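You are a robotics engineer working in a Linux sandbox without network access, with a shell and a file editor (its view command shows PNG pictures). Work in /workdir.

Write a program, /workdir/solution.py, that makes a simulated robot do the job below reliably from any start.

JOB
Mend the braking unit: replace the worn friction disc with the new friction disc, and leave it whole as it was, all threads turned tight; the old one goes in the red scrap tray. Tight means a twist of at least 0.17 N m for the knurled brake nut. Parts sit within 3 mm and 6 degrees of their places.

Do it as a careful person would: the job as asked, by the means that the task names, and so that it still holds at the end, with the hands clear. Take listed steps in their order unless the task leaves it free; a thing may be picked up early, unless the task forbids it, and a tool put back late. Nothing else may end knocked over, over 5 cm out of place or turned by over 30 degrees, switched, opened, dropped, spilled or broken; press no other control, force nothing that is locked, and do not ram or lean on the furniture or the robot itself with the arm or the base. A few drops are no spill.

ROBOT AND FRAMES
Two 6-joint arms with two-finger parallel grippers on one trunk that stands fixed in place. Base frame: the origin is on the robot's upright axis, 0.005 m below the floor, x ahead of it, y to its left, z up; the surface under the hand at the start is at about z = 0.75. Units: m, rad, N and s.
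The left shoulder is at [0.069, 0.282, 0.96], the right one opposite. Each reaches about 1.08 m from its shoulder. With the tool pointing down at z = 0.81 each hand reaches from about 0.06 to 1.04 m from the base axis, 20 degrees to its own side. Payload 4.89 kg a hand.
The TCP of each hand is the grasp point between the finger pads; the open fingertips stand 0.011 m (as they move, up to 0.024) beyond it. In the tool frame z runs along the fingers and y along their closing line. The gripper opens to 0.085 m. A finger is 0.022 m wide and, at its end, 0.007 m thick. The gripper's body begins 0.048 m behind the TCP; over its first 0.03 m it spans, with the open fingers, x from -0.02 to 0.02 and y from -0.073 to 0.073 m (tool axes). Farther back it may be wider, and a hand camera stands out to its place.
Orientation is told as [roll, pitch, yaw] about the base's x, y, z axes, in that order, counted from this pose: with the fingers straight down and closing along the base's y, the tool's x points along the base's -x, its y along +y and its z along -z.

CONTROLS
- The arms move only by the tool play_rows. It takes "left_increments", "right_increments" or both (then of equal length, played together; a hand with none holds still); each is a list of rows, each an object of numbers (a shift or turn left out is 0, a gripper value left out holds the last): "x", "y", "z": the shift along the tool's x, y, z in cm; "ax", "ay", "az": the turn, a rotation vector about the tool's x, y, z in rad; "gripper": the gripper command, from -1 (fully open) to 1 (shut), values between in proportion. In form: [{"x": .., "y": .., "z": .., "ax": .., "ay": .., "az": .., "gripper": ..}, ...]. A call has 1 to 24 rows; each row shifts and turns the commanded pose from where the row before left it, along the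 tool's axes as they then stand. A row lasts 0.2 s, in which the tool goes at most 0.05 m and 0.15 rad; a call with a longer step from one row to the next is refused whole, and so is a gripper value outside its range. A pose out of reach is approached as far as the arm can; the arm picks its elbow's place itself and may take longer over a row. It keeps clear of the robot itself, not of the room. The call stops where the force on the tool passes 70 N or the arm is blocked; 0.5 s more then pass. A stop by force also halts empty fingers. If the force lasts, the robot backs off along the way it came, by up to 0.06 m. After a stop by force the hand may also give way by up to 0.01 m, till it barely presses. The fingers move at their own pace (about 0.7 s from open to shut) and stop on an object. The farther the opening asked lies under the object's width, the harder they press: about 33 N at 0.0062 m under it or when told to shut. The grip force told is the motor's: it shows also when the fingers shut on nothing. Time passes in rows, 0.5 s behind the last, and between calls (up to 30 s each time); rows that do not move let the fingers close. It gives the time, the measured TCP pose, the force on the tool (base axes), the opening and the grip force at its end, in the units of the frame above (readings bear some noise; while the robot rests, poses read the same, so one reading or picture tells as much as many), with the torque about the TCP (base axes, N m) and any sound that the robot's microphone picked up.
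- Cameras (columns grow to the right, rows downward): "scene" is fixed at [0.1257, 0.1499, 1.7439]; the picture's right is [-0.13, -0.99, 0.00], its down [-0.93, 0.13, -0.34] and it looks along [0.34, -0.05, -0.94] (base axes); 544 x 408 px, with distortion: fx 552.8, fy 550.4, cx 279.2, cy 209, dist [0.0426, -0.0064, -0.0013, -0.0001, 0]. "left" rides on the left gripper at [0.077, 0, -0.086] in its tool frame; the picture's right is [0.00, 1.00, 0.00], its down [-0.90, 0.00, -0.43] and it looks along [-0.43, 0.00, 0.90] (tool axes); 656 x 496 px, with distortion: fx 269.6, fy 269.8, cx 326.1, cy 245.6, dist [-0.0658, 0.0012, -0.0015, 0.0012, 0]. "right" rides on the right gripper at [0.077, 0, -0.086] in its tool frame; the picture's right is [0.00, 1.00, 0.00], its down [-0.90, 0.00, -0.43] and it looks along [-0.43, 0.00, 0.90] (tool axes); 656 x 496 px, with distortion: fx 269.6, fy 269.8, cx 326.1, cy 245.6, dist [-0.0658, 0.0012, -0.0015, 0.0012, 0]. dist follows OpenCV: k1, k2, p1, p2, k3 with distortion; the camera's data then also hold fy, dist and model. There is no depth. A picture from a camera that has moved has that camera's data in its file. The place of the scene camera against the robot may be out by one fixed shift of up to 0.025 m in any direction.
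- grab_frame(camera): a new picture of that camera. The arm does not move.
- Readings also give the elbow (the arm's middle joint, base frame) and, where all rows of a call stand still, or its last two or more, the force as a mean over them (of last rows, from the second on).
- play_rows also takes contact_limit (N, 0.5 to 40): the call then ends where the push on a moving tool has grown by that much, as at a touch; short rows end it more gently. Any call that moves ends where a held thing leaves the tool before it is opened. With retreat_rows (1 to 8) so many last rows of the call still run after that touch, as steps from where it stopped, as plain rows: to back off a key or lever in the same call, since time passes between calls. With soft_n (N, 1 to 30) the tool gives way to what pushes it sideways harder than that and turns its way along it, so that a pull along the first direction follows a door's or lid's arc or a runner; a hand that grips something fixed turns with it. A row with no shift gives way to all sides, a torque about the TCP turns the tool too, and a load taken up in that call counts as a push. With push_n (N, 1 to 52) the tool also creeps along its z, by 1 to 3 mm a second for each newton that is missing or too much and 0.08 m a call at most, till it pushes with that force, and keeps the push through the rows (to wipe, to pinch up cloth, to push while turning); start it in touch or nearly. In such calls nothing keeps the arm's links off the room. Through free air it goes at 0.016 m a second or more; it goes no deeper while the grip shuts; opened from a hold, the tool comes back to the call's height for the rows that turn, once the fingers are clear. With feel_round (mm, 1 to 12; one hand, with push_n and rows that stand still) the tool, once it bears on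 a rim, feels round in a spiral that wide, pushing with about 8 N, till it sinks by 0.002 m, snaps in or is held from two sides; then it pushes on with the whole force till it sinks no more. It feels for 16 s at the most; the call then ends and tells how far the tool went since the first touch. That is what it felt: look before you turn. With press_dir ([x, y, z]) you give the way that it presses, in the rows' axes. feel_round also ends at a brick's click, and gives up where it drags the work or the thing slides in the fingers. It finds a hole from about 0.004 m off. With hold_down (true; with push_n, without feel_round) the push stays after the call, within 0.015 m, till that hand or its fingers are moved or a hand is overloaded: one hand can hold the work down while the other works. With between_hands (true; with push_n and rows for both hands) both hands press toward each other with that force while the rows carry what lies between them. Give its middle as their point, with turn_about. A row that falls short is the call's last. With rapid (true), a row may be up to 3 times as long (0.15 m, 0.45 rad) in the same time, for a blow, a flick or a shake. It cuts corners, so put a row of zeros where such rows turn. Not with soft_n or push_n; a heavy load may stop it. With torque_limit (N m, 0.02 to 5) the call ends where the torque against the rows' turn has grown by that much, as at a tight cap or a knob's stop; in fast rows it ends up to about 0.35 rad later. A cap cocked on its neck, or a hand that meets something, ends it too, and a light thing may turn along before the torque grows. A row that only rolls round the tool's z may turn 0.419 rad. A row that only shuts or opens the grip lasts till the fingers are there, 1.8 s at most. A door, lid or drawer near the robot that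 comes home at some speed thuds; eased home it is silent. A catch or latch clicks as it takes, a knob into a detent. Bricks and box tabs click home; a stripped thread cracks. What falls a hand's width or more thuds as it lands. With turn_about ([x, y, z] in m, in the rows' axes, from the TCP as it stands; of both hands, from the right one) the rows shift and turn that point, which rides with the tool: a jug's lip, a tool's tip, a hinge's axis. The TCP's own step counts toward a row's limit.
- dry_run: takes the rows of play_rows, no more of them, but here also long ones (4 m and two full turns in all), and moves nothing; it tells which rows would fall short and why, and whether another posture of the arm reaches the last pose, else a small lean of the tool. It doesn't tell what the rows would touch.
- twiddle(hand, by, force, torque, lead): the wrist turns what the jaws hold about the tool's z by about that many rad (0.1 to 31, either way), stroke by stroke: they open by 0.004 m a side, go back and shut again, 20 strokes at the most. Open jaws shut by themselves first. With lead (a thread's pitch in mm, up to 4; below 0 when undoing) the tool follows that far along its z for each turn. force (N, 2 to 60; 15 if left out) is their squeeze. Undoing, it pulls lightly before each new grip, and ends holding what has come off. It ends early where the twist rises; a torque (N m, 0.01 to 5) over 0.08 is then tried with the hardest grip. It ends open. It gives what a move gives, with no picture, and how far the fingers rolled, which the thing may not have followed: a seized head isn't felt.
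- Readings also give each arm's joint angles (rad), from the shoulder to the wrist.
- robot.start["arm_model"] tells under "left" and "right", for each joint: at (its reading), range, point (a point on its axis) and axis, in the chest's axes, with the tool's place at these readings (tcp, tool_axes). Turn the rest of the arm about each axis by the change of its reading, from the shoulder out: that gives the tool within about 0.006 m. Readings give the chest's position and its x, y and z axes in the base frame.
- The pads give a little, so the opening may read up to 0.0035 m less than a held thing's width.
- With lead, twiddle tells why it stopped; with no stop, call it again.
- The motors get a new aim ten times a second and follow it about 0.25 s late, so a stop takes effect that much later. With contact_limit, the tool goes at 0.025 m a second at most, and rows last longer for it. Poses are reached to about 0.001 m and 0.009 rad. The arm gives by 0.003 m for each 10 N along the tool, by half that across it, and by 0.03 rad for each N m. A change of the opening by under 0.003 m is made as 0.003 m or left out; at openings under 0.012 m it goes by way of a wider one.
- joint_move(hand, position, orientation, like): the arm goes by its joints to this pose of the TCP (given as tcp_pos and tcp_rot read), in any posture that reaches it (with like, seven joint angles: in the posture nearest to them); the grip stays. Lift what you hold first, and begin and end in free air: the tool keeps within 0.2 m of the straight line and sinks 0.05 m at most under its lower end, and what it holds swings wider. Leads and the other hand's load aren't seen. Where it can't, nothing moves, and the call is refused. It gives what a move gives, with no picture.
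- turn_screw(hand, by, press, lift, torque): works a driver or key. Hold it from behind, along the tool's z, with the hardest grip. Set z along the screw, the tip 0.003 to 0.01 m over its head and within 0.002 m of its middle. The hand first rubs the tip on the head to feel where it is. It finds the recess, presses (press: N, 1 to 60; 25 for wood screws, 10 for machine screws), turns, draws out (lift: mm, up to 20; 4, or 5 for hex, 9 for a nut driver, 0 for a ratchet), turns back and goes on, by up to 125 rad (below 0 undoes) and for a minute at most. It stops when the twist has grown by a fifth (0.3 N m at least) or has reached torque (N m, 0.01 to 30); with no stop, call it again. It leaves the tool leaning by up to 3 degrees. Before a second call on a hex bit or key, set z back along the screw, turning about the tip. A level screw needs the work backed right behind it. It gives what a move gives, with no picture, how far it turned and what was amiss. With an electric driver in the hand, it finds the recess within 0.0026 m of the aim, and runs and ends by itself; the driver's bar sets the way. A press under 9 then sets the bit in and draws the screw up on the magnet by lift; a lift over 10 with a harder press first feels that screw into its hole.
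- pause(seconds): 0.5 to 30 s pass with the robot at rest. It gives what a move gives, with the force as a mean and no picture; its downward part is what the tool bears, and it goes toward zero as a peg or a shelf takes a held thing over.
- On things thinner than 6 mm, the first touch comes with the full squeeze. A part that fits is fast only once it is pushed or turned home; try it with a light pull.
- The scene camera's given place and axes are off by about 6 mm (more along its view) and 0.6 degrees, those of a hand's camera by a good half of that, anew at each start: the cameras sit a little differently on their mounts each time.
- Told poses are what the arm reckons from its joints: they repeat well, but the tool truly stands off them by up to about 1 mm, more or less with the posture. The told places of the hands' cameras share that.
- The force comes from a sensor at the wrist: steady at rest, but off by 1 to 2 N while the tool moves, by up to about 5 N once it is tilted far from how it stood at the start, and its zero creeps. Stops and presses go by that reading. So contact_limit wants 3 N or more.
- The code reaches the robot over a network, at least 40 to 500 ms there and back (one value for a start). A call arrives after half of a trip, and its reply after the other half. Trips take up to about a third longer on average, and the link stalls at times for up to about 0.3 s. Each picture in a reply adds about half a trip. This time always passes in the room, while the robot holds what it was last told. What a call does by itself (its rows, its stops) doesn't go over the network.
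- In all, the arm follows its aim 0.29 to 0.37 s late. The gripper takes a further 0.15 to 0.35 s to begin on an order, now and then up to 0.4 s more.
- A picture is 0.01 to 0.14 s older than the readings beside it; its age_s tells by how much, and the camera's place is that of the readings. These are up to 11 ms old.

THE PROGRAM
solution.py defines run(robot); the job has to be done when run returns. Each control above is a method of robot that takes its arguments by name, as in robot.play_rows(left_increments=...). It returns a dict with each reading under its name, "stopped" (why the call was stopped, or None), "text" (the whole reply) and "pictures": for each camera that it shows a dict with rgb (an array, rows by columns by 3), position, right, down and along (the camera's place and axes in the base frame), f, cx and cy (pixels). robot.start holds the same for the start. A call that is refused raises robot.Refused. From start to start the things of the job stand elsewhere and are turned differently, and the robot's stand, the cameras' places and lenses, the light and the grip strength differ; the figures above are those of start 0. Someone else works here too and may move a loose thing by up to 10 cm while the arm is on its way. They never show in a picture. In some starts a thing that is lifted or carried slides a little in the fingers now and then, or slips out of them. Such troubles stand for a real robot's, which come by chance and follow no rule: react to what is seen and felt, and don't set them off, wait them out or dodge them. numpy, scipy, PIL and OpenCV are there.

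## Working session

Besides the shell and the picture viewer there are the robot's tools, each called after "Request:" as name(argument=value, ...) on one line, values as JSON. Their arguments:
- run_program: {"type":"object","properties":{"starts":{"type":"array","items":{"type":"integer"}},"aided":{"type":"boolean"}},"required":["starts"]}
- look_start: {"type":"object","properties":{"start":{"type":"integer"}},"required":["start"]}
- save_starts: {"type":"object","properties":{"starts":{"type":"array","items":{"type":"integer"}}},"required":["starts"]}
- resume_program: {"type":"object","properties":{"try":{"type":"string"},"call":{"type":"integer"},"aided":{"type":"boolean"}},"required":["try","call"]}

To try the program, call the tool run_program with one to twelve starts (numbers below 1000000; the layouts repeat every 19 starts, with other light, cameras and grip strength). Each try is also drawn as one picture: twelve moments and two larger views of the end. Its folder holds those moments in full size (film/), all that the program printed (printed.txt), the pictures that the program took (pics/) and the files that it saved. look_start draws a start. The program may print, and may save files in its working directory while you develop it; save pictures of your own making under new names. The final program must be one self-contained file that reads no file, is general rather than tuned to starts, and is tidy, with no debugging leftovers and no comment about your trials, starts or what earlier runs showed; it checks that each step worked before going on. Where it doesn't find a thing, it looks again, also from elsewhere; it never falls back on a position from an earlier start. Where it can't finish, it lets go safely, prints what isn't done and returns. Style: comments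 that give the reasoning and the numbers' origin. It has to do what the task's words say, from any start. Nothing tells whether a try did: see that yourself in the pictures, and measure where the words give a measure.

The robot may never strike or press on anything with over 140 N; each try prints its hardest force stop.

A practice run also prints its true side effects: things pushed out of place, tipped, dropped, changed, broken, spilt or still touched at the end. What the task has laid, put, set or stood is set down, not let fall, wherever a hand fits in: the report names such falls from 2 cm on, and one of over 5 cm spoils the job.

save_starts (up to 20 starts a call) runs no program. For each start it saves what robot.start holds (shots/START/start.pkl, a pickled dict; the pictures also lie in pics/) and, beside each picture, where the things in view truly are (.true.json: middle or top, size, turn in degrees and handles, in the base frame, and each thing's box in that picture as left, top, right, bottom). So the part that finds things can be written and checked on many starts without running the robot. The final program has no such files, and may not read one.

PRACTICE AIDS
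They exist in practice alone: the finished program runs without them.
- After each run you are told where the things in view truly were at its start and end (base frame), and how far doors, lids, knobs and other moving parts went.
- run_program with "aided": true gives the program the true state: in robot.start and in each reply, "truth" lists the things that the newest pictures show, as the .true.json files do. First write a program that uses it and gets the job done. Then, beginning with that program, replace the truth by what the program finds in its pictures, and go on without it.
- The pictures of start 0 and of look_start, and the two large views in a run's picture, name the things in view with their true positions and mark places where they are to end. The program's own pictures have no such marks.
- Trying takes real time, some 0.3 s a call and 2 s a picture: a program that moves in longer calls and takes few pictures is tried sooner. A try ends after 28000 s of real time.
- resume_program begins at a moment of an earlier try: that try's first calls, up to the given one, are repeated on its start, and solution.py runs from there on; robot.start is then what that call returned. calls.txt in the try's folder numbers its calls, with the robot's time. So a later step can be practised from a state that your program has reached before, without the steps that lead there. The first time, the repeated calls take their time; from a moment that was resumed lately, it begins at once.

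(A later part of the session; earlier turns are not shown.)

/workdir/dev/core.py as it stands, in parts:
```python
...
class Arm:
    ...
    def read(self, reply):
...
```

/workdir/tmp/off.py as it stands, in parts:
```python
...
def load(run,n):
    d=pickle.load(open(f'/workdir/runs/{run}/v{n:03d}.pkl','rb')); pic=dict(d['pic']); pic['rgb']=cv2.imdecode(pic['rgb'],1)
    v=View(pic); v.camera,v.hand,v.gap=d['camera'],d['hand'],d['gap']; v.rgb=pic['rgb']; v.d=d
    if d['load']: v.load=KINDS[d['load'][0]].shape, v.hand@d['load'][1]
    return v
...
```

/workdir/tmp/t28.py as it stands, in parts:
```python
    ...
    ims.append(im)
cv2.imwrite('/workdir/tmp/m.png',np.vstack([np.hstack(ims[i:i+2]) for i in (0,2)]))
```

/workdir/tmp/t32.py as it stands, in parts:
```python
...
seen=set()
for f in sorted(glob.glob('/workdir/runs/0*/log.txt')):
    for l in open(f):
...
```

Request:
run_program(starts=[110,111,112,114,116,117,118,119,120,121,122,123])

```text
start 110: the program ran to its end; ended at 1072 s after 487 calls; force stops 0; side effects: none; picture: runs/024_start110/film.png
truly, at the start (base frame, m): braking unit middle [0.643, 0.119, 0.791], turned -126.0 degrees; new friction disc middle [0.845, 0.34, 0.763], turned 127.0 degrees; red brake cover middle [0.643, 0.119, 0.835], turned -126.0 degrees; red scrap tray top [0.674, -0.156, 0.75], turned -109.0 degrees; red scrap tray middle [0.674, -0.156, 0.758], turned -109.0 degrees
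truly, at the end (base frame, m): braking unit middle [0.642, 0.12, 0.791], turned -126.0 degrees; red brake cover middle [0.642, 0.12, 0.835], turned -126.0 degrees; worn friction disc middle [0.674, -0.155, 0.76], turned -155.0 degrees; red scrap tray top [0.674, -0.156, 0.75], turned -109.0 degrees; brake leaflet middle [0.966, 0.054, 0.878], turned -125.0 degrees; red scrap tray middle [0.674, -0.156, 0.758], turned -109.0 degrees
[755 v66] nut 1 is down and holds 0.21 N m
[880 v73] nut 2 is down and holds 0.22 N m
[1003 v80] nut 3 is down and holds 0.21 N m
[1070 v89] the cover is home, pressed with 23 N
[1072 v89] Done: the new disc is in, the nuts are tight, the cover is on, the worn disc is in the tray.

start 111: the program ran to its end; ended at 1103 s after 483 calls; force stops 0; side effects: none; picture: runs/024_start111/film.png
truly, at the start (base frame, m): braking unit middle [0.493, 0.166, 0.8], turned -99.0 degrees; new friction disc middle [0.751, 0.409, 0.771], turned -92.0 degrees; red brake cover middle [0.493, 0.166, 0.844], turned -99.0 degrees; red scrap tray top [0.59, -0.19, 0.759], turned -106.0 degrees; red scrap tray middle [0.59, -0.19, 0.767], turned -106.0 degrees; spares board middle [0.687, 0.413, 0.759], turned -101.0 degrees; brake leaflet middle [0.842, 0.117, 0.887], turned -96.0 degrees
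truly, at the end (base frame, m): braking unit middle [0.493, 0.167, 0.8], turned -99.0 degrees; red brake cover middle [0.493, 0.167, 0.844], turned -99.0 degrees; worn friction disc middle [0.59, -0.19, 0.769], turned -129.0 degrees; red scrap tray top [0.59, -0.19, 0.759], turned -106.0 degrees; brake leaflet middle [0.842, 0.117, 0.887], turned -96.0 degrees; spares board middle [0.687, 0.413, 0.759], turned -101.0 degrees
[778 v66] nut 1 is down and holds 0.22 N m
[909 v73] nut 2 is down and holds 0.22 N m
[1034 v80] nut 3 is down and holds 0.22 N m
[1101 v89] the cover is home, pressed with 19 N
[1102 v89] Done: the new disc is in, the nuts are tight, the cover is on, the worn disc is in the tray.

start 112: the program ran to its end; ended at 1075 s after 486 calls; force stops 0; side effects: none; picture: runs/024_start112/film.png
truly, at the start (base frame, m): braking unit middle [0.374, 0.056, 0.785], turned -75.0 degrees; new friction disc middle [0.436, 0.394, 0.758], turned -175.0 degrees; red brake cover middle [0.374, 0.056, 0.829], turned -75.0 degrees; red scrap tray top [0.534, -0.205, 0.744], turned -93.0 degrees; brake leaflet middle [0.697, 0.158, 0.872], turned -96.0 degrees; red scrap tray middle [0.534, -0.205, 0.752], turned -93.0 degrees; spares board middle [0.488, 0.382, 0.744], turned -107.0 degrees
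truly, at the end (base frame, m): braking unit middle [0.374, 0.056, 0.785], turned -75.0 degrees; red brake cover middle [0.374, 0.056, 0.829], turned -75.0 degrees; worn friction disc middle [0.534, -0.206, 0.754], turned -103.0 degrees; red scrap tray top [0.534, -0.205, 0.744], turned -93.0 degrees; brake leaflet middle [0.697, 0.158, 0.872], turned -96.0 degrees; red scrap tray middle [0.534, -0.205, 0.752], turned -93.0 degrees
[762 v70] nut 1 is down and holds 0.26 N m
[885 v77] nut 2 is down and holds 0.22 N m
[1009 v84] nut 3 is down and holds 0.22 N m
[1073 v93] the cover is home, pressed with 20 N
[1075 v93] Done: the new disc is in, the nuts are tight, the cover is on, the worn disc is in the tray.

start 114: the program ran to its end; ended at 1073 s after 493 calls; force stops 0; side effects: none; picture: runs/024_start114/film.png
truly, at the start (base frame, m): braking unit middle [0.454, 0.14, 0.793], turned -55.0 degrees; new friction disc middle [0.424, 0.449, 0.765], turned 122.0 degrees; red brake cover middle [0.454, 0.14, 0.837], turned -55.0 degrees; red scrap tray top [0.586, -0.144, 0.752], turned -82.0 degrees; red scrap tray middle [0.586, -0.144, 0.76], turned -82.0 degrees; brake leaflet middle [0.73, 0.137, 0.881], turned -82.0 degrees; spares board middle [0.483, 0.454, 0.752], turned -78.0 degrees
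truly, at the end (base frame, m): braking unit middle [0.454, 0.14, 0.793], turned -55.0 degrees; red brake cover middle [0.454, 0.14, 0.837], turned -55.0 degrees; worn friction disc middle [0.586, -0.144, 0.762], turned -67.0 degrees; red scrap tray top [0.586, -0.144, 0.752], turned -82.0 degrees; brake leaflet middle [0.73, 0.137, 0.881], turned -82.0 degrees; red scrap tray middle [0.586, -0.144, 0.76], turned -82.0 degrees; spares board middle [0.483, 0.454, 0.752], turned -78.0 degrees
[752 v66] nut 1 is down and holds 0.21 N m
[877 v73] nut 2 is down and holds 0.21 N m
[1005 v80] nut 3 is down and holds 0.21 N m
[1071 v89] the cover is home, pressed with 19 N
[1073 v89] Done: the new disc is in, the nuts are tight, the cover is on, the worn disc is in the tray.

start 116: the program ran to its end; ended at 1065 s after 482 calls; force stops 0; side effects: none; picture: runs/024_start116/film.png
truly, at the start (base frame, m): braking unit middle [0.666, 0.091, 0.8], turned -99.0 degrees; new friction disc middle [0.863, 0.327, 0.773], turned 60.0 degrees; red brake cover middle [0.666, 0.091, 0.844], turned -99.0 degrees; red scrap tray top [0.602, -0.14, 0.759], turned -113.0 degrees; red scrap tray middle [0.602, -0.14, 0.767], turned -113.0 degrees
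truly, at the end (base frame, m): braking unit middle [0.666, 0.091, 0.8], turned -99.0 degrees; red brake cover middle [0.666, 0.091, 0.844], turned -99.0 degrees; worn friction disc middle [0.602, -0.14, 0.769], turned -96.0 degrees; red scrap tray top [0.603, -0.14, 0.759], turned -113.0 degrees; brake leaflet middle [0.93, 0.002, 0.887], turned -127.0 degrees; red scrap tray middle [0.603, -0.14, 0.767], turned -113.0 degrees
[746 v66] nut 1 is down and holds 0.23 N m
[871 v73] nut 2 is down and holds 0.21 N m
[996 v80] nut 3 is down and holds 0.21 N m
[1063 v89] the cover is home, pressed with 29 N
[1065 v89] Done: the new disc is in, the nuts are tight, the cover is on, the worn disc is in the tray.

start 117: the program ran to its end; ended at 1128 s after 530 calls; force stops 0; side effects: none; picture: runs/024_start117/film.png
truly, at the start (base frame, m): braking unit middle [0.732, 0.141, 0.798], turned -111.0 degrees; new friction disc middle [0.829, 0.314, 0.77], turned -147.0 degrees; red brake cover middle [0.732, 0.141, 0.842], turned -111.0 degrees; red scrap tray top [0.617, -0.187, 0.757], turned -124.0 degrees; red scrap tray middle [0.617, -0.187, 0.766], turned -124.0 degrees
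truly, at the end (base frame, m): braking unit middle [0.732, 0.141, 0.798], turned -111.0 degrees; red brake cover middle [0.732, 0.141, 0.842], turned -111.0 degrees; worn friction disc middle [0.617, -0.187, 0.767], turned -158.0 degrees; red scrap tray top [0.617, -0.187, 0.757], turned -124.0 degrees; brake leaflet middle [0.955, -0.005, 0.886], turned -133.0 degrees; spares board middle [0.889, 0.296, 0.757], turned -121.0 degrees
[550 v50] fit the new disc: the new disc has been moved
[786 v74] nut 1 is down and holds 0.22 N m
[910 v81] nut 2 is down and holds 0.21 N m
[1060 v88] nut 3 is down and holds 0.22 N m
[1126 v97] the cover is home, pressed with 27 N
[1128 v97] Done: the new disc is in, the nuts are tight, the cover is on, the worn disc is in the tray.

start 118: the program ran to its end; ended at 1149 s after 495 calls; force stops 0; side effects: none; picture: runs/024_start118/film.png
truly, at the start (base frame, m): braking unit middle [0.441, 0.107, 0.782], turned -166.0 degrees; new friction disc middle [0.568, 0.371, 0.753], turned 80.0 degrees; red brake cover middle [0.441, 0.107, 0.826], turned -166.0 degrees; red scrap tray top [0.541, -0.203, 0.741], turned -91.0 degrees; red scrap tray middle [0.541, -0.203, 0.749], turned -91.0 degrees; brake leaflet middle [0.712, 0.014, 0.869], turned -88.0 degrees; spares board middle [0.503, 0.336, 0.741], turned -91.0 degrees
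truly, at the end (base frame, m): braking unit middle [0.441, 0.107, 0.782], turned -165.0 degrees; red brake cover middle [0.441, 0.107, 0.826], turned -165.0 degrees; worn friction disc middle [0.541, -0.203, 0.751], turned -163.0 degrees; red scrap tray top [0.541, -0.203, 0.741], turned -91.0 degrees; brake leaflet middle [0.712, 0.014, 0.869], turned -88.0 degrees; spares board middle [0.503, 0.336, 0.741], turned -91.0 degrees
[815 v66] nut 1 is down and holds 0.23 N m
[944 v73] nut 2 is down and holds 0.30 N m
[1074 v80] nut 3 is down and holds 0.22 N m
[1147 v89] the cover is home, pressed with 27 N
[1148 v89] Done: the new disc is in, the nuts are tight, the cover is on, the worn disc is in the tray.

start 119: the program ran to its end; ended at 1171 s after 516 calls; force stops 0; side effects: none; picture: runs/024_start119/film.png
truly, at the start (base frame, m): braking unit middle [0.47, 0.04, 0.795], turned -88.0 degrees; new friction disc middle [0.582, 0.281, 0.768], turned 131.0 degrees; red brake cover middle [0.47, 0.04, 0.839], turned -88.0 degrees; red scrap tray top [0.537, -0.295, 0.754], turned -99.0 degrees; brake leaflet middle [0.745, -0.118, 0.882], turned -100.0 degrees; spares board middle [0.603, 0.318, 0.754], turned -119.0 degrees; red scrap tray middle [0.537, -0.295, 0.762], turned -99.0 degrees
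truly, at the end (base frame, m): braking unit middle [0.47, 0.04, 0.795], turned -88.0 degrees; red brake cover middle [0.47, 0.04, 0.839], turned -88.0 degrees; worn friction disc middle [0.536, -0.297, 0.764], turned -70.0 degrees; red scrap tray top [0.537, -0.297, 0.754], turned -99.0 degrees; brake leaflet middle [0.745, -0.118, 0.882], turned -100.0 degrees; spares board middle [0.603, 0.318, 0.754], turned -119.0 degrees
[500 v40] put the worn disc in the scrap tray: the worn disc has slipped out of the fingers
[858 v77] nut 1 is down and holds 0.21 N m
[983 v84] nut 2 is down and holds 0.22 N m
[1106 v91] nut 3 is down and holds 0.22 N m
[1169 v100] the cover is home, pressed with 18 N
[1171 v100] Done: the new disc is in, the nuts are tight, the cover is on, the worn disc is in the tray.

start 120: the program ran to its end; ended at 1289 s after 554 calls; force stops 0; side effects: none; picture: runs/024_start120/film.png
truly, at the start (base frame, m): braking unit middle [0.735, 0.148, 0.782], turned -158.0 degrees; new friction disc middle [0.732, 0.4, 0.748], turned -155.0 degrees; red brake cover middle [0.735, 0.148, 0.827], turned -158.0 degrees; red scrap tray top [0.635, -0.174, 0.741], turned -120.0 degrees; red scrap tray middle [0.635, -0.174, 0.75], turned -120.0 degrees; brake leaflet middle [0.867, -0.148, 0.87], turned -121.0 degrees
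truly, at the end (base frame, m): braking unit middle [0.735, 0.148, 0.782], turned -158.0 degrees; red brake cover middle [0.735, 0.148, 0.827], turned -158.0 degrees; worn friction disc middle [0.634, -0.174, 0.752], turned 174.0 degrees; red scrap tray top [0.635, -0.174, 0.741], turned -120.0 degrees; spares board middle [0.836, 0.312, 0.741], turned -106.0 degrees; brake leaflet middle [0.867, -0.148, 0.87], turned -121.0 degrees
[669 v64] fit and tighten nut 1: nut 1 has been moved
[964 v87] nut 1 is down and holds 0.23 N m
[1092 v94] nut 2 is down and holds 0.21 N m
[1219 v101] nut 3 is down and holds 0.24 N m
[1288 v110] the cover is home, pressed with 21 N
[1289 v110] Done: the new disc is in, the nuts are tight, the cover is on, the worn disc is in the tray.

start 121: the program ran to its end; ended at 1143 s after 484 calls; force stops 0; side effects: none; picture: runs/024_start121/film.png
truly, at the start (base frame, m): braking unit middle [0.47, 0.11, 0.793], turned -124.0 degrees; new friction disc middle [0.53, 0.404, 0.766], turned 25.0 degrees; red brake cover middle [0.47, 0.11, 0.837], turned -124.0 degrees; red scrap tray top [0.532, -0.15, 0.752], turned -89.0 degrees; spares board middle [0.519, 0.462, 0.752], turned -76.0 degrees; red scrap tray middle [0.532, -0.15, 0.761], turned -89.0 degrees; brake leaflet middle [0.723, 0.16, 0.881], turned -96.0 degrees
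truly, at the end (base frame, m): braking unit middle [0.469, 0.11, 0.793], turned -124.0 degrees; red brake cover middle [0.469, 0.11, 0.837], turned -124.0 degrees; worn friction disc middle [0.533, -0.15, 0.762], turned -160.0 degrees; red scrap tray top [0.532, -0.15, 0.752], turned -89.0 degrees; brake leaflet middle [0.723, 0.16, 0.881], turned -96.0 degrees; red scrap tray middle [0.532, -0.15, 0.761], turned -89.0 degrees
[800 v66] nut 1 is down and holds 0.21 N m
[934 v73] nut 2 is down and holds 0.22 N m
[1068 v80] nut 3 is down and holds 0.22 N m
[1141 v89] the cover is home, pressed with 26 N
[1143 v89] Done: the new disc is in, the nuts are tight, the cover is on, the worn disc is in the tray.

start 122: the program ran to its end; ended at 1168 s after 538 calls; force stops 0; side effects: none; picture: runs/024_start122/film.png
truly, at the start (base frame, m): braking unit middle [0.898, 0.172, 0.784], turned 165.0 degrees; new friction disc middle [1.108, 0.232, 0.757], turned -2.0 degrees; red brake cover middle [0.898, 0.172, 0.828], turned 165.0 degrees; red scrap tray top [0.737, -0.184, 0.743], turned -140.0 degrees; red scrap tray middle [0.737, -0.184, 0.752], turned -140.0 degrees
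truly, at the end (base frame, m): braking unit middle [0.898, 0.171, 0.784], turned 165.0 degrees; red brake cover middle [0.898, 0.171, 0.828], turned 166.0 degrees; worn friction disc middle [0.737, -0.184, 0.753], turned 146.0 degrees; red scrap tray top [0.737, -0.184, 0.743], turned -140.0 degrees; spares board middle [1.121, 0.231, 0.743], turned -139.0 degrees; brake leaflet middle [1.054, -0.153, 0.872], turned -140.0 degrees
[850 v85] nut 1 is down and holds 0.22 N m
[976 v92] nut 2 is down and holds 0.22 N m
[1100 v99] nut 3 is down and holds 0.22 N m
[1167 v108] the cover is home, pressed with 19 N
[1168 v108] Done: the new disc is in, the nuts are tight, the cover is on, the worn disc is in the tray.

start 123: the program ran to its end; ended at 1258 s after 505 calls; force stops 0; side effects: none; picture: runs/024_start123/film.png
truly, at the start (base frame, m): braking unit middle [0.719, 0.079, 0.782], turned -129.0 degrees; new friction disc middle [0.75, 0.492, 0.755], turned 56.0 degrees; red brake cover middle [0.719, 0.079, 0.826], turned -129.0 degrees; red scrap tray top [0.908, -0.102, 0.741], turned -69.0 degrees; spares board middle [0.765, 0.459, 0.741], turned -112.0 degrees
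truly, at the end (base frame, m): braking unit middle [0.719, 0.079, 0.782], turned -129.0 degrees; red brake cover middle [0.719, 0.079, 0.826], turned -129.0 degrees; worn friction disc middle [0.908, -0.102, 0.751], turned -114.0 degrees; brake leaflet middle [1.009, 0.236, 0.87], turned -83.0 degrees; red scrap tray middle [0.908, -0.102, 0.75], turned -69.0 degrees
[880 v68] nut 1 is down and holds 0.23 N m
[1032 v75] nut 2 is down and holds 0.21 N m
[1175 v82] nut 3 is down and holds 0.21 N m
[1256 v91] the cover is home, pressed with 27 N
[1258 v91] Done: the new disc is in, the nuts are tight, the cover is on, the worn disc is in the tray.
```

```bash
cd /workdir && cat > tmp/chk.py <<'E'
import sys,glob,pickle,re,cv2,numpy as np
B=sys.argv[1]; tiles=[]
for r in sorted(glob.glob(f'/workdir/runs/{B}_start*')):
    fs=sorted(glob.glob(r+'/film/*.png')); a,b=[cv2.imread(f) for f in (fs[0],fs[-1])]
    ims=[a,b]
    try:
        n=[int(m[1]) for m in re.finditer(r"view v(\d+) \['install_nut', 'locate_unit'\]",open(r+'/log.txt').read())][-1]
        d=pickle.load(open(f'{r}/v{n:03d}.pkl','rb')); ims.append(cv2.imdecode(d['pic']['rgb'],1)[...,::-1][110:350,168:488])
    except FileNotFoundError: pass
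    t=np.hstack([cv2.resize(i,(256,192),interpolation=cv2.INTER_AREA) for i in ims]); cv2.putText(t,r.split('start')[-1],(2,16),0,0.6,(0,255,255),2); tiles.append(t)
c=2 if tiles[0].shape[1]>600 else 3
while len(tiles)%c: tiles.append(tiles[0]*0)
cv2.imwrite('/workdir/tmp/m.png',np.vstack([np.hstack(tiles[i:i+c]) for i in range(0,len(tiles),c)]))
E
python3 tmp/chk.py 024; grep -c "out of reach" runs/024_*/log.txt | tr '\n' ' '; grep -h "seated the\|DETOUR" runs/024_*/log.txt | sed -e 's/^\[[0-9]*\] //' | cut -c1-34 | sed -e 's/\[.*//' | sort | uniq -c
```

```text
runs/024_start110/log.txt:0 runs/024_start111/log.txt:0 runs/024_start112/log.txt:0 runs/024_start114/log.txt:0 runs/024_start116/log.txt:0 runs/024_start117/log.txt:0 runs/024_start118/log.txt:0 runs/024_start119/log.txt:0 runs/024_start120/log.txt:0 runs/024_start121/log.txt:0 runs/024_start122/log.txt:0 runs/024_start123/log.txt:0       2 DETOUR 0.1 
      1 DETOUR 0.11 
      1 DETOUR 0.16 
     24 seated the cover True 
     12 seated the new disc True 
     24 seated the pressure plate True 
      1 seated the worn disc False 
     12 seated the worn disc True 
```

View /workdir/tmp/m.png

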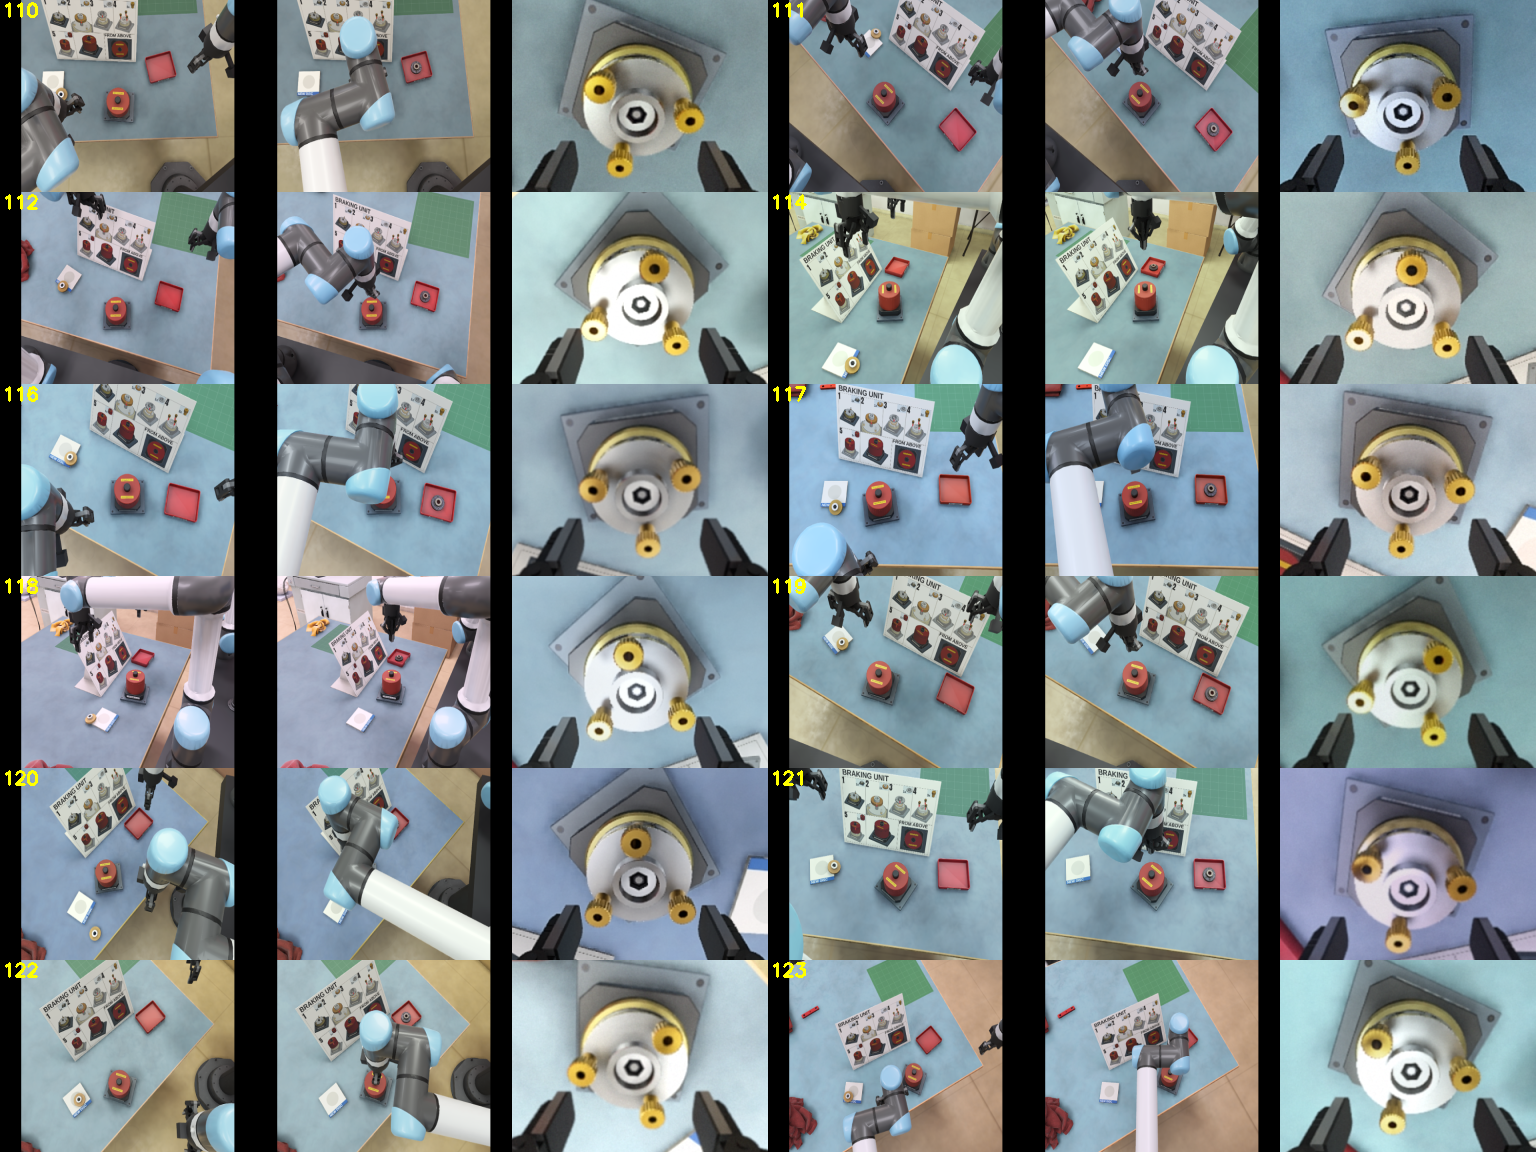

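Request:
run_program(starts=[124,125,126,127,128,129,130,131,132,133,134,141])

```text
start 124: the program ran to its end; ended at 1037 s after 494 calls; force stops 0; side effects: none; picture: runs/025_start124/film.png
truly, at the start (base frame, m): braking unit middle [0.399, 0.305, 0.799], turned -102.0 degrees; new friction disc middle [0.512, 0.495, 0.772], turned -22.0 degrees; red brake cover middle [0.399, 0.305, 0.844], turned -102.0 degrees; red scrap tray top [0.568, -0.11, 0.758], turned -91.0 degrees; spares board middle [0.528, 0.47, 0.758], turned -103.0 degrees; red scrap tray middle [0.568, -0.11, 0.767], turned -91.0 degrees; brake leaflet middle [0.754, 0.087, 0.887], turned -92.0 degrees; red t-shirt middle [0.568, 0.832, 0.797], its own corners (two of the hem, then the upper outer ends) [[0.435, 0.831, 0.756], [0.576, 0.847, 0.756], [0.47, 0.733, 0.758], [0.489, 0.889, 0.756]], the middle of its top edge [0.699, 0.799, 0.763], 13% lying open
truly, at the end (base frame, m): braking unit middle [0.399, 0.305, 0.799], turned -102.0 degrees; red brake cover middle [0.399, 0.305, 0.844], turned -101.0 degrees; worn friction disc middle [0.569, -0.109, 0.769], turned -156.0 degrees; red scrap tray top [0.568, -0.11, 0.758], turned -91.0 degrees; spares board middle [0.528, 0.47, 0.758], turned -103.0 degrees
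[729 v68] nut 1 is down and holds 0.22 N m
[849 v75] nut 2 is down and holds 0.23 N m
[974 v82] nut 3 is down and holds 0.28 N m
[1036 v91] the cover is home, pressed with 20 N
[1037 v91] Done: the new disc is in, the nuts are tight, the cover is on, the worn disc is in the tray.

start 125: the program ran to its end; ended at 1068 s after 484 calls; force stops 0; side effects: none; picture: runs/025_start125/film.png
truly, at the start (base frame, m): braking unit middle [0.672, 0.131, 0.783], turned -139.0 degrees; new friction disc middle [0.787, 0.408, 0.756], turned -119.0 degrees; red brake cover middle [0.672, 0.131, 0.827], turned -139.0 degrees; red scrap tray top [0.794, -0.17, 0.742], turned -74.0 degrees; red scrap tray middle [0.794, -0.17, 0.751], turned -74.0 degrees; spares board middle [0.798, 0.443, 0.742], turned -100.0 degrees
truly, at the end (base frame, m): braking unit middle [0.673, 0.131, 0.783], turned -139.0 degrees; red brake cover middle [0.673, 0.131, 0.827], turned -140.0 degrees; worn friction disc middle [0.793, -0.169, 0.752], turned -151.0 degrees; red scrap tray top [0.794, -0.17, 0.742], turned -74.0 degrees; brake leaflet middle [1.021, 0.18, 0.871], turned -97.0 degrees
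[748 v66] nut 1 is down and holds 0.22 N m
[873 v73] nut 2 is down and holds 0.24 N m
[1000 v80] nut 3 is down and holds 0.21 N m
[1066 v89] the cover is home, pressed with 28 N
[1068 v89] Done: the new disc is in, the nuts are tight, the cover is on, the worn disc is in the tray.

start 126: the program ran to its end; ended at 1531 s after 661 calls; force stops 0; side effects: none; picture: runs/025_start126/film.png
truly, at the start (base frame, m): braking unit middle [0.833, 0.14, 0.794], turned -47.0 degrees; new friction disc middle [0.932, 0.484, 0.767], turned 65.0 degrees; red brake cover middle [0.833, 0.14, 0.838], turned -47.0 degrees; red scrap tray top [0.929, -0.154, 0.753], turned -59.0 degrees
truly, at the end (base frame, m): braking unit middle [0.833, 0.14, 0.794], turned -47.0 degrees; red brake cover middle [0.833, 0.14, 0.838], turned -47.0 degrees; worn friction disc middle [0.928, -0.154, 0.763], turned -42.0 degrees; red scrap tray top [0.929, -0.154, 0.753], turned -59.0 degrees; brake leaflet middle [1.096, 0.189, 0.882], turned -95.0 degrees; red scrap tray middle [0.929, -0.154, 0.762], turned -59.0 degrees
[797 v90] fit and tighten nut 1: nut 1 has been moved
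[1199 v125] nut 1 is down and holds 0.22 N m
[1330 v132] nut 2 is down and holds 0.21 N m
[1459 v139] nut 3 is down and holds 0.22 N m
[1529 v148] the cover is home, pressed with 19 N
[1530 v148] Done: the new disc is in, the nuts are tight, the cover is on, the worn disc is in the tray.

start 127: the program ran to its end; ended at 1315 s after 579 calls; force stops 0; side effects: none; picture: runs/025_start127/film.png
truly, at the start (base frame, m): braking unit middle [0.671, 0.086, 0.784], turned -136.0 degrees; new friction disc middle [0.97, 0.362, 0.757], turned -77.0 degrees; red brake cover middle [0.671, 0.086, 0.828], turned -136.0 degrees; red scrap tray top [0.631, -0.134, 0.743], turned -135.0 degrees; red scrap tray middle [0.631, -0.134, 0.751], turned -135.0 degrees
truly, at the end (base frame, m): braking unit middle [0.672, 0.086, 0.784], turned -136.0 degrees; red brake cover middle [0.672, 0.086, 0.828], turned -136.0 degrees; worn friction disc middle [0.631, -0.134, 0.753], turned -155.0 degrees; red scrap tray top [0.631, -0.134, 0.743], turned -135.0 degrees; brake leaflet middle [0.945, 0.041, 0.871], turned -129.0 degrees; red scrap tray middle [0.631, -0.134, 0.751], turned -135.0 degrees
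[755 v66] nut 1 is down and holds 0.22 N m
[878 v73] nut 2 is down and holds 0.22 N m
[900 v78] fit and tighten nut 3: nut 3 has been moved
[1248 v103] nut 3 is down and holds 0.25 N m
[1313 v112] the cover is home, pressed with 15 N
[1315 v112] Done: the new disc is in, the nuts are tight, the cover is on, the worn disc is in the tray.

start 128: the program ran to its end; ended at 1113 s after 488 calls; force stops 0; side effects: none; picture: runs/025_start128/film.png
truly, at the start (base frame, m): braking unit middle [0.633, 0.184, 0.789], turned -135.0 degrees; new friction disc middle [0.628, 0.355, 0.762], turned 126.0 degrees; red brake cover middle [0.633, 0.184, 0.833], turned -135.0 degrees; red scrap tray top [0.719, -0.223, 0.748], turned -108.0 degrees; spares board middle [0.624, 0.391, 0.748], turned -75.0 degrees; red scrap tray middle [0.719, -0.223, 0.757], turned -108.0 degrees
truly, at the end (base frame, m): braking unit middle [0.633, 0.184, 0.789], turned -135.0 degrees; red brake cover middle [0.633, 0.184, 0.833], turned -135.0 degrees; worn friction disc middle [0.719, -0.223, 0.758], turned 174.0 degrees; red scrap tray top [0.719, -0.223, 0.748], turned -108.0 degrees; brake leaflet middle [0.885, 0.108, 0.877], turned -86.0 degrees; spares board middle [0.624, 0.391, 0.748], turned -75.0 degrees
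[785 v68] nut 1 is down and holds 0.21 N m
[915 v75] nut 2 is down and holds 0.21 N m
[1043 v82] nut 3 is down and holds 0.22 N m
[1111 v91] the cover is home, pressed with 17 N
[1113 v91] Done: the new disc is in, the nuts are tight, the cover is on, the worn disc is in the tray.

start 129: the program ran to its end; ended at 1155 s after 523 calls; force stops 0; side effects: none; picture: runs/025_start129/film.png
truly, at the start (base frame, m): braking unit middle [0.643, 0.119, 0.783], turned -126.0 degrees; new friction disc middle [0.845, 0.34, 0.755], turned 127.0 degrees; red brake cover middle [0.643, 0.119, 0.827], turned -126.0 degrees; red scrap tray top [0.674, -0.156, 0.742], turned -109.0 degrees; red scrap tray middle [0.674, -0.156, 0.75], turned -109.0 degrees
truly, at the end (base frame, m): braking unit middle [0.642, 0.12, 0.783], turned -126.0 degrees; red brake cover middle [0.642, 0.12, 0.827], turned -126.0 degrees; worn friction disc middle [0.674, -0.156, 0.752], turned -154.0 degrees; red scrap tray top [0.674, -0.156, 0.742], turned -109.0 degrees; brake leaflet middle [0.966, 0.054, 0.87], turned -125.0 degrees; red scrap tray middle [0.674, -0.156, 0.75], turned -109.0 degrees
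[593 v57] fit the pressure plate: the pressure plate has been moved
[652 v65] fit the pressure plate: the pressure plate has slipped out of the fingers
[841 v79] nut 1 is down and holds 0.24 N m
[969 v86] nut 2 is down and holds 0.24 N m
[1090 v93] nut 3 is down and holds 0.23 N m
[1153 v102] the cover is home, pressed with 23 N
[1155 v102] Done: the new disc is in, the nuts are tight, the cover is on, the worn disc is in the tray.

start 130: the program ran to its end; ended at 1048 s after 487 calls; force stops 0; side effects: none; picture: runs/025_start130/film.png
truly, at the start (base frame, m): braking unit middle [0.493, 0.166, 0.783], turned -99.0 degrees; new friction disc middle [0.751, 0.409, 0.755], turned -92.0 degrees; red brake cover middle [0.493, 0.166, 0.827], turned -99.0 degrees; red scrap tray top [0.59, -0.19, 0.742], turned -106.0 degrees; spares board middle [0.687, 0.413, 0.742], turned -101.0 degrees; red scrap tray middle [0.59, -0.19, 0.751], turned -106.0 degrees; brake leaflet middle [0.842, 0.117, 0.871], turned -96.0 degrees
truly, at the end (base frame, m): braking unit middle [0.493, 0.166, 0.783], turned -99.0 degrees; red brake cover middle [0.493, 0.166, 0.827], turned -99.0 degrees; worn friction disc middle [0.59, -0.189, 0.752], turned -129.0 degrees; red scrap tray top [0.59, -0.19, 0.742], turned -106.0 degrees; brake leaflet middle [0.842, 0.117, 0.871], turned -96.0 degrees; spares board middle [0.687, 0.413, 0.742], turned -101.0 degrees
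[740 v66] nut 1 is down and holds 0.23 N m
[862 v73] nut 2 is down and holds 0.22 N m
[983 v80] nut 3 is down and holds 0.21 N m
[1046 v89] the cover is home, pressed with 20 N
[1048 v89] Done: the new disc is in, the nuts are tight, the cover is on, the worn disc is in the tray.

start 131: the program ran to its end; ended at 1055 s after 489 calls; force stops 0; side effects: none; picture: runs/025_start131/film.png
truly, at the start (base frame, m): braking unit middle [0.374, 0.056, 0.786], turned -75.0 degrees; new friction disc middle [0.436, 0.394, 0.759], turned -175.0 degrees; red brake cover middle [0.374, 0.056, 0.831], turned -75.0 degrees; red scrap tray top [0.534, -0.205, 0.745], turned -93.0 degrees; brake leaflet middle [0.697, 0.158, 0.874], turned -96.0 degrees; red scrap tray middle [0.534, -0.205, 0.754], turned -93.0 degrees; spares board middle [0.488, 0.382, 0.745], turned -107.0 degrees
truly, at the end (base frame, m): braking unit middle [0.374, 0.056, 0.786], turned -75.0 degrees; red brake cover middle [0.374, 0.056, 0.831], turned -75.0 degrees; worn friction disc middle [0.535, -0.204, 0.756], turned -103.0 degrees; red scrap tray top [0.534, -0.205, 0.745], turned -93.0 degrees; brake leaflet middle [0.697, 0.158, 0.874], turned -96.0 degrees; red scrap tray middle [0.534, -0.205, 0.754], turned -93.0 degrees
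[738 v66] nut 1 is down and holds 0.26 N m
[865 v73] nut 2 is down and holds 0.25 N m
[989 v80] nut 3 is down and holds 0.21 N m
[1053 v89] the cover is home, pressed with 28 N
[1055 v89] Done: the new disc is in, the nuts are tight, the cover is on, the worn disc is in the tray.

start 132: the program ran to its end; ended at 1221 s after 573 calls; force stops 0; side effects: none; picture: runs/025_start132/film.png
truly, at the start (base frame, m): braking unit middle [0.885, 0.162, 0.788], turned -120.0 degrees; new friction disc middle [1.066, 0.261, 0.761], turned 124.0 degrees; red brake cover middle [0.885, 0.162, 0.832], turned -120.0 degrees; red scrap tray top [0.615, -0.197, 0.747], turned -145.0 degrees; red scrap tray middle [0.615, -0.197, 0.755], turned -145.0 degrees; brake leaflet middle [0.942, -0.172, 0.875], turned -142.0 degrees
truly, at the end (base frame, m): braking unit middle [0.885, 0.162, 0.788], turned -120.0 degrees; red brake cover middle [0.885, 0.162, 0.832], turned -120.0 degrees; worn friction disc middle [0.61, -0.202, 0.757], turned 140.0 degrees; red scrap tray top [0.61, -0.203, 0.747], turned -144.0 degrees; spares board middle [1.069, 0.208, 0.747], turned -146.0 degrees; brake leaflet middle [0.942, -0.172, 0.875], turned -142.0 degrees
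[485 v43] put the worn disc in the scrap tray: the worn disc has slipped out of the fingers
[908 v94] nut 1 is down and holds 0.25 N m
[1033 v101] nut 2 is down and holds 0.23 N m
[1157 v108] nut 3 is down and holds 0.21 N m
[1220 v117] the cover is home, pressed with 18 N
[1221 v117] Done: the new disc is in, the nuts are tight, the cover is on, the worn disc is in the tray.

start 133: the program ran to its end; ended at 1253 s after 562 calls; force stops 0; side effects: none; picture: runs/025_start133/film.png
truly, at the start (base frame, m): braking unit middle [0.454, 0.14, 0.782], turned -55.0 degrees; new friction disc middle [0.424, 0.449, 0.754], turned 122.0 degrees; red brake cover middle [0.454, 0.14, 0.826], turned -55.0 degrees; red scrap tray top [0.586, -0.144, 0.741], turned -82.0 degrees; spares board middle [0.483, 0.454, 0.741], turned -78.0 degrees; red scrap tray middle [0.586, -0.144, 0.75], turned -82.0 degrees; brake leaflet middle [0.73, 0.137, 0.87], turned -82.0 degrees
truly, at the end (base frame, m): braking unit middle [0.454, 0.14, 0.782], turned -55.0 degrees; red brake cover middle [0.454, 0.14, 0.826], turned -55.0 degrees; worn friction disc middle [0.587, -0.144, 0.751], turned -68.0 degrees; red scrap tray top [0.586, -0.144, 0.741], turned -82.0 degrees; brake leaflet middle [0.73, 0.137, 0.87], turned -82.0 degrees; red scrap tray middle [0.586, -0.144, 0.75], turned -82.0 degrees; spares board middle [0.483, 0.454, 0.741], turned -78.0 degrees
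[650 v64] fit and tighten nut 1: nut 1 has slipped out of the fingers
[936 v86] nut 1 is down and holds 0.25 N m
[1061 v93] nut 2 is down and holds 0.23 N m
[1183 v100] nut 3 is down and holds 0.29 N m
[1252 v109] the cover is home, pressed with 27 N
[1253 v109] Done: the new disc is in, the nuts are tight, the cover is on, the worn disc is in the tray.

start 134: the program ran to its end; ended at 1741 s after 756 calls; force stops 0; side effects: none; picture: runs/025_start134/film.png
truly, at the start (base frame, m): braking unit middle [0.401, 0.357, 0.786], turned -40.0 degrees; new friction disc middle [0.441, 0.567, 0.759], turned 0.0 degrees; red brake cover middle [0.401, 0.357, 0.83], turned -40.0 degrees; red scrap tray top [0.565, -0.04, 0.745], turned -60.0 degrees; red scrap tray middle [0.565, -0.04, 0.753], turned -60.0 degrees; spares board middle [0.467, 0.561, 0.745], turned -85.0 degrees; red t-shirt middle [0.427, 0.937, 0.783], its own corners (two of the hem, then the upper outer ends) [[0.296, 0.92, 0.742], [0.433, 0.954, 0.742], [0.343, 0.826, 0.744], [0.342, 0.984, 0.742]], the middle of its top edge [0.562, 0.921, 0.749], 13% lying open; brake leaflet middle [0.7, 0.357, 0.873], turned -84.0 degrees
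truly, at the end (base frame, m): braking unit middle [0.401, 0.357, 0.786], turned -40.0 degrees; red brake cover middle [0.401, 0.357, 0.83], turned -39.0 degrees; worn friction disc middle [0.566, -0.041, 0.755], turned -91.0 degrees; red scrap tray top [0.565, -0.04, 0.745], turned -60.0 degrees; brake leaflet middle [0.702, 0.357, 0.873], turned -84.0 degrees; spares board middle [0.466, 0.562, 0.745], turned -85.0 degrees
[460 v35] take the pressure plate off: the pressure plate has slipped out of the fingers
[834 v75] nut 1 is down and holds 0.23 N m
[957 v82] nut 2 is down and holds 0.23 N m
[982 v87] fit and tighten nut 3: nut 3 has been moved
[1165 v108] fit and tighten nut 3: nut 3 has slipped out of the fingers
[1233 v117] fit and tighten nut 3: the arm falls short of its aim
[1280 v123] fit and tighten nut 3: the arm falls short of its aim
[1337 v129] fit and tighten nut 3: the arm falls short of its aim
[1353 v130] fit and tighten nut 3: nut 3 has slipped out of the fingers
[1676 v157] nut 3 is down and holds 0.22 N m
[1740 v166] the cover is home, pressed with 29 N
[1741 v166] Done: the new disc is in, the nuts are tight, the cover is on, the worn disc is in the tray.

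start 141: the program ran to its end; ended at 1563 s after 582 calls; force stops 0; side effects: none; picture: runs/025_start141/film.png
truly, at the start (base frame, m): braking unit middle [0.898, 0.172, 0.784], turned 165.0 degrees; new friction disc middle [1.108, 0.232, 0.757], turned -2.0 degrees; red brake cover middle [0.898, 0.172, 0.828], turned 165.0 degrees; red scrap tray top [0.737, -0.184, 0.743], turned -140.0 degrees; red scrap tray middle [0.737, -0.184, 0.752], turned -140.0 degrees
truly, at the end (base frame, m): braking unit middle [0.898, 0.172, 0.784], turned 165.0 degrees; red brake cover middle [0.898, 0.172, 0.828], turned 165.0 degrees; worn friction disc middle [0.736, -0.183, 0.753], turned 147.0 degrees; red scrap tray top [0.737, -0.184, 0.743], turned -140.0 degrees; spares board middle [1.121, 0.231, 0.743], turned -139.0 degrees; brake leaflet middle [1.054, -0.153, 0.872], turned -140.0 degrees
[393 v31] undo nut 2: nut 2 has slipped out of the fingers
[821 v70] fit the new disc: the new disc has slipped out of the fingers
[1178 v98] nut 1 is down and holds 0.24 N m
[1329 v105] nut 2 is down and holds 0.21 N m
[1476 v112] nut 3 is down and holds 0.21 N m
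[1560 v121] the cover is home, pressed with 28 N
[1562 v121] Done: the new disc is in, the nuts are tight, the cover is on, the worn disc is in the tray.
```

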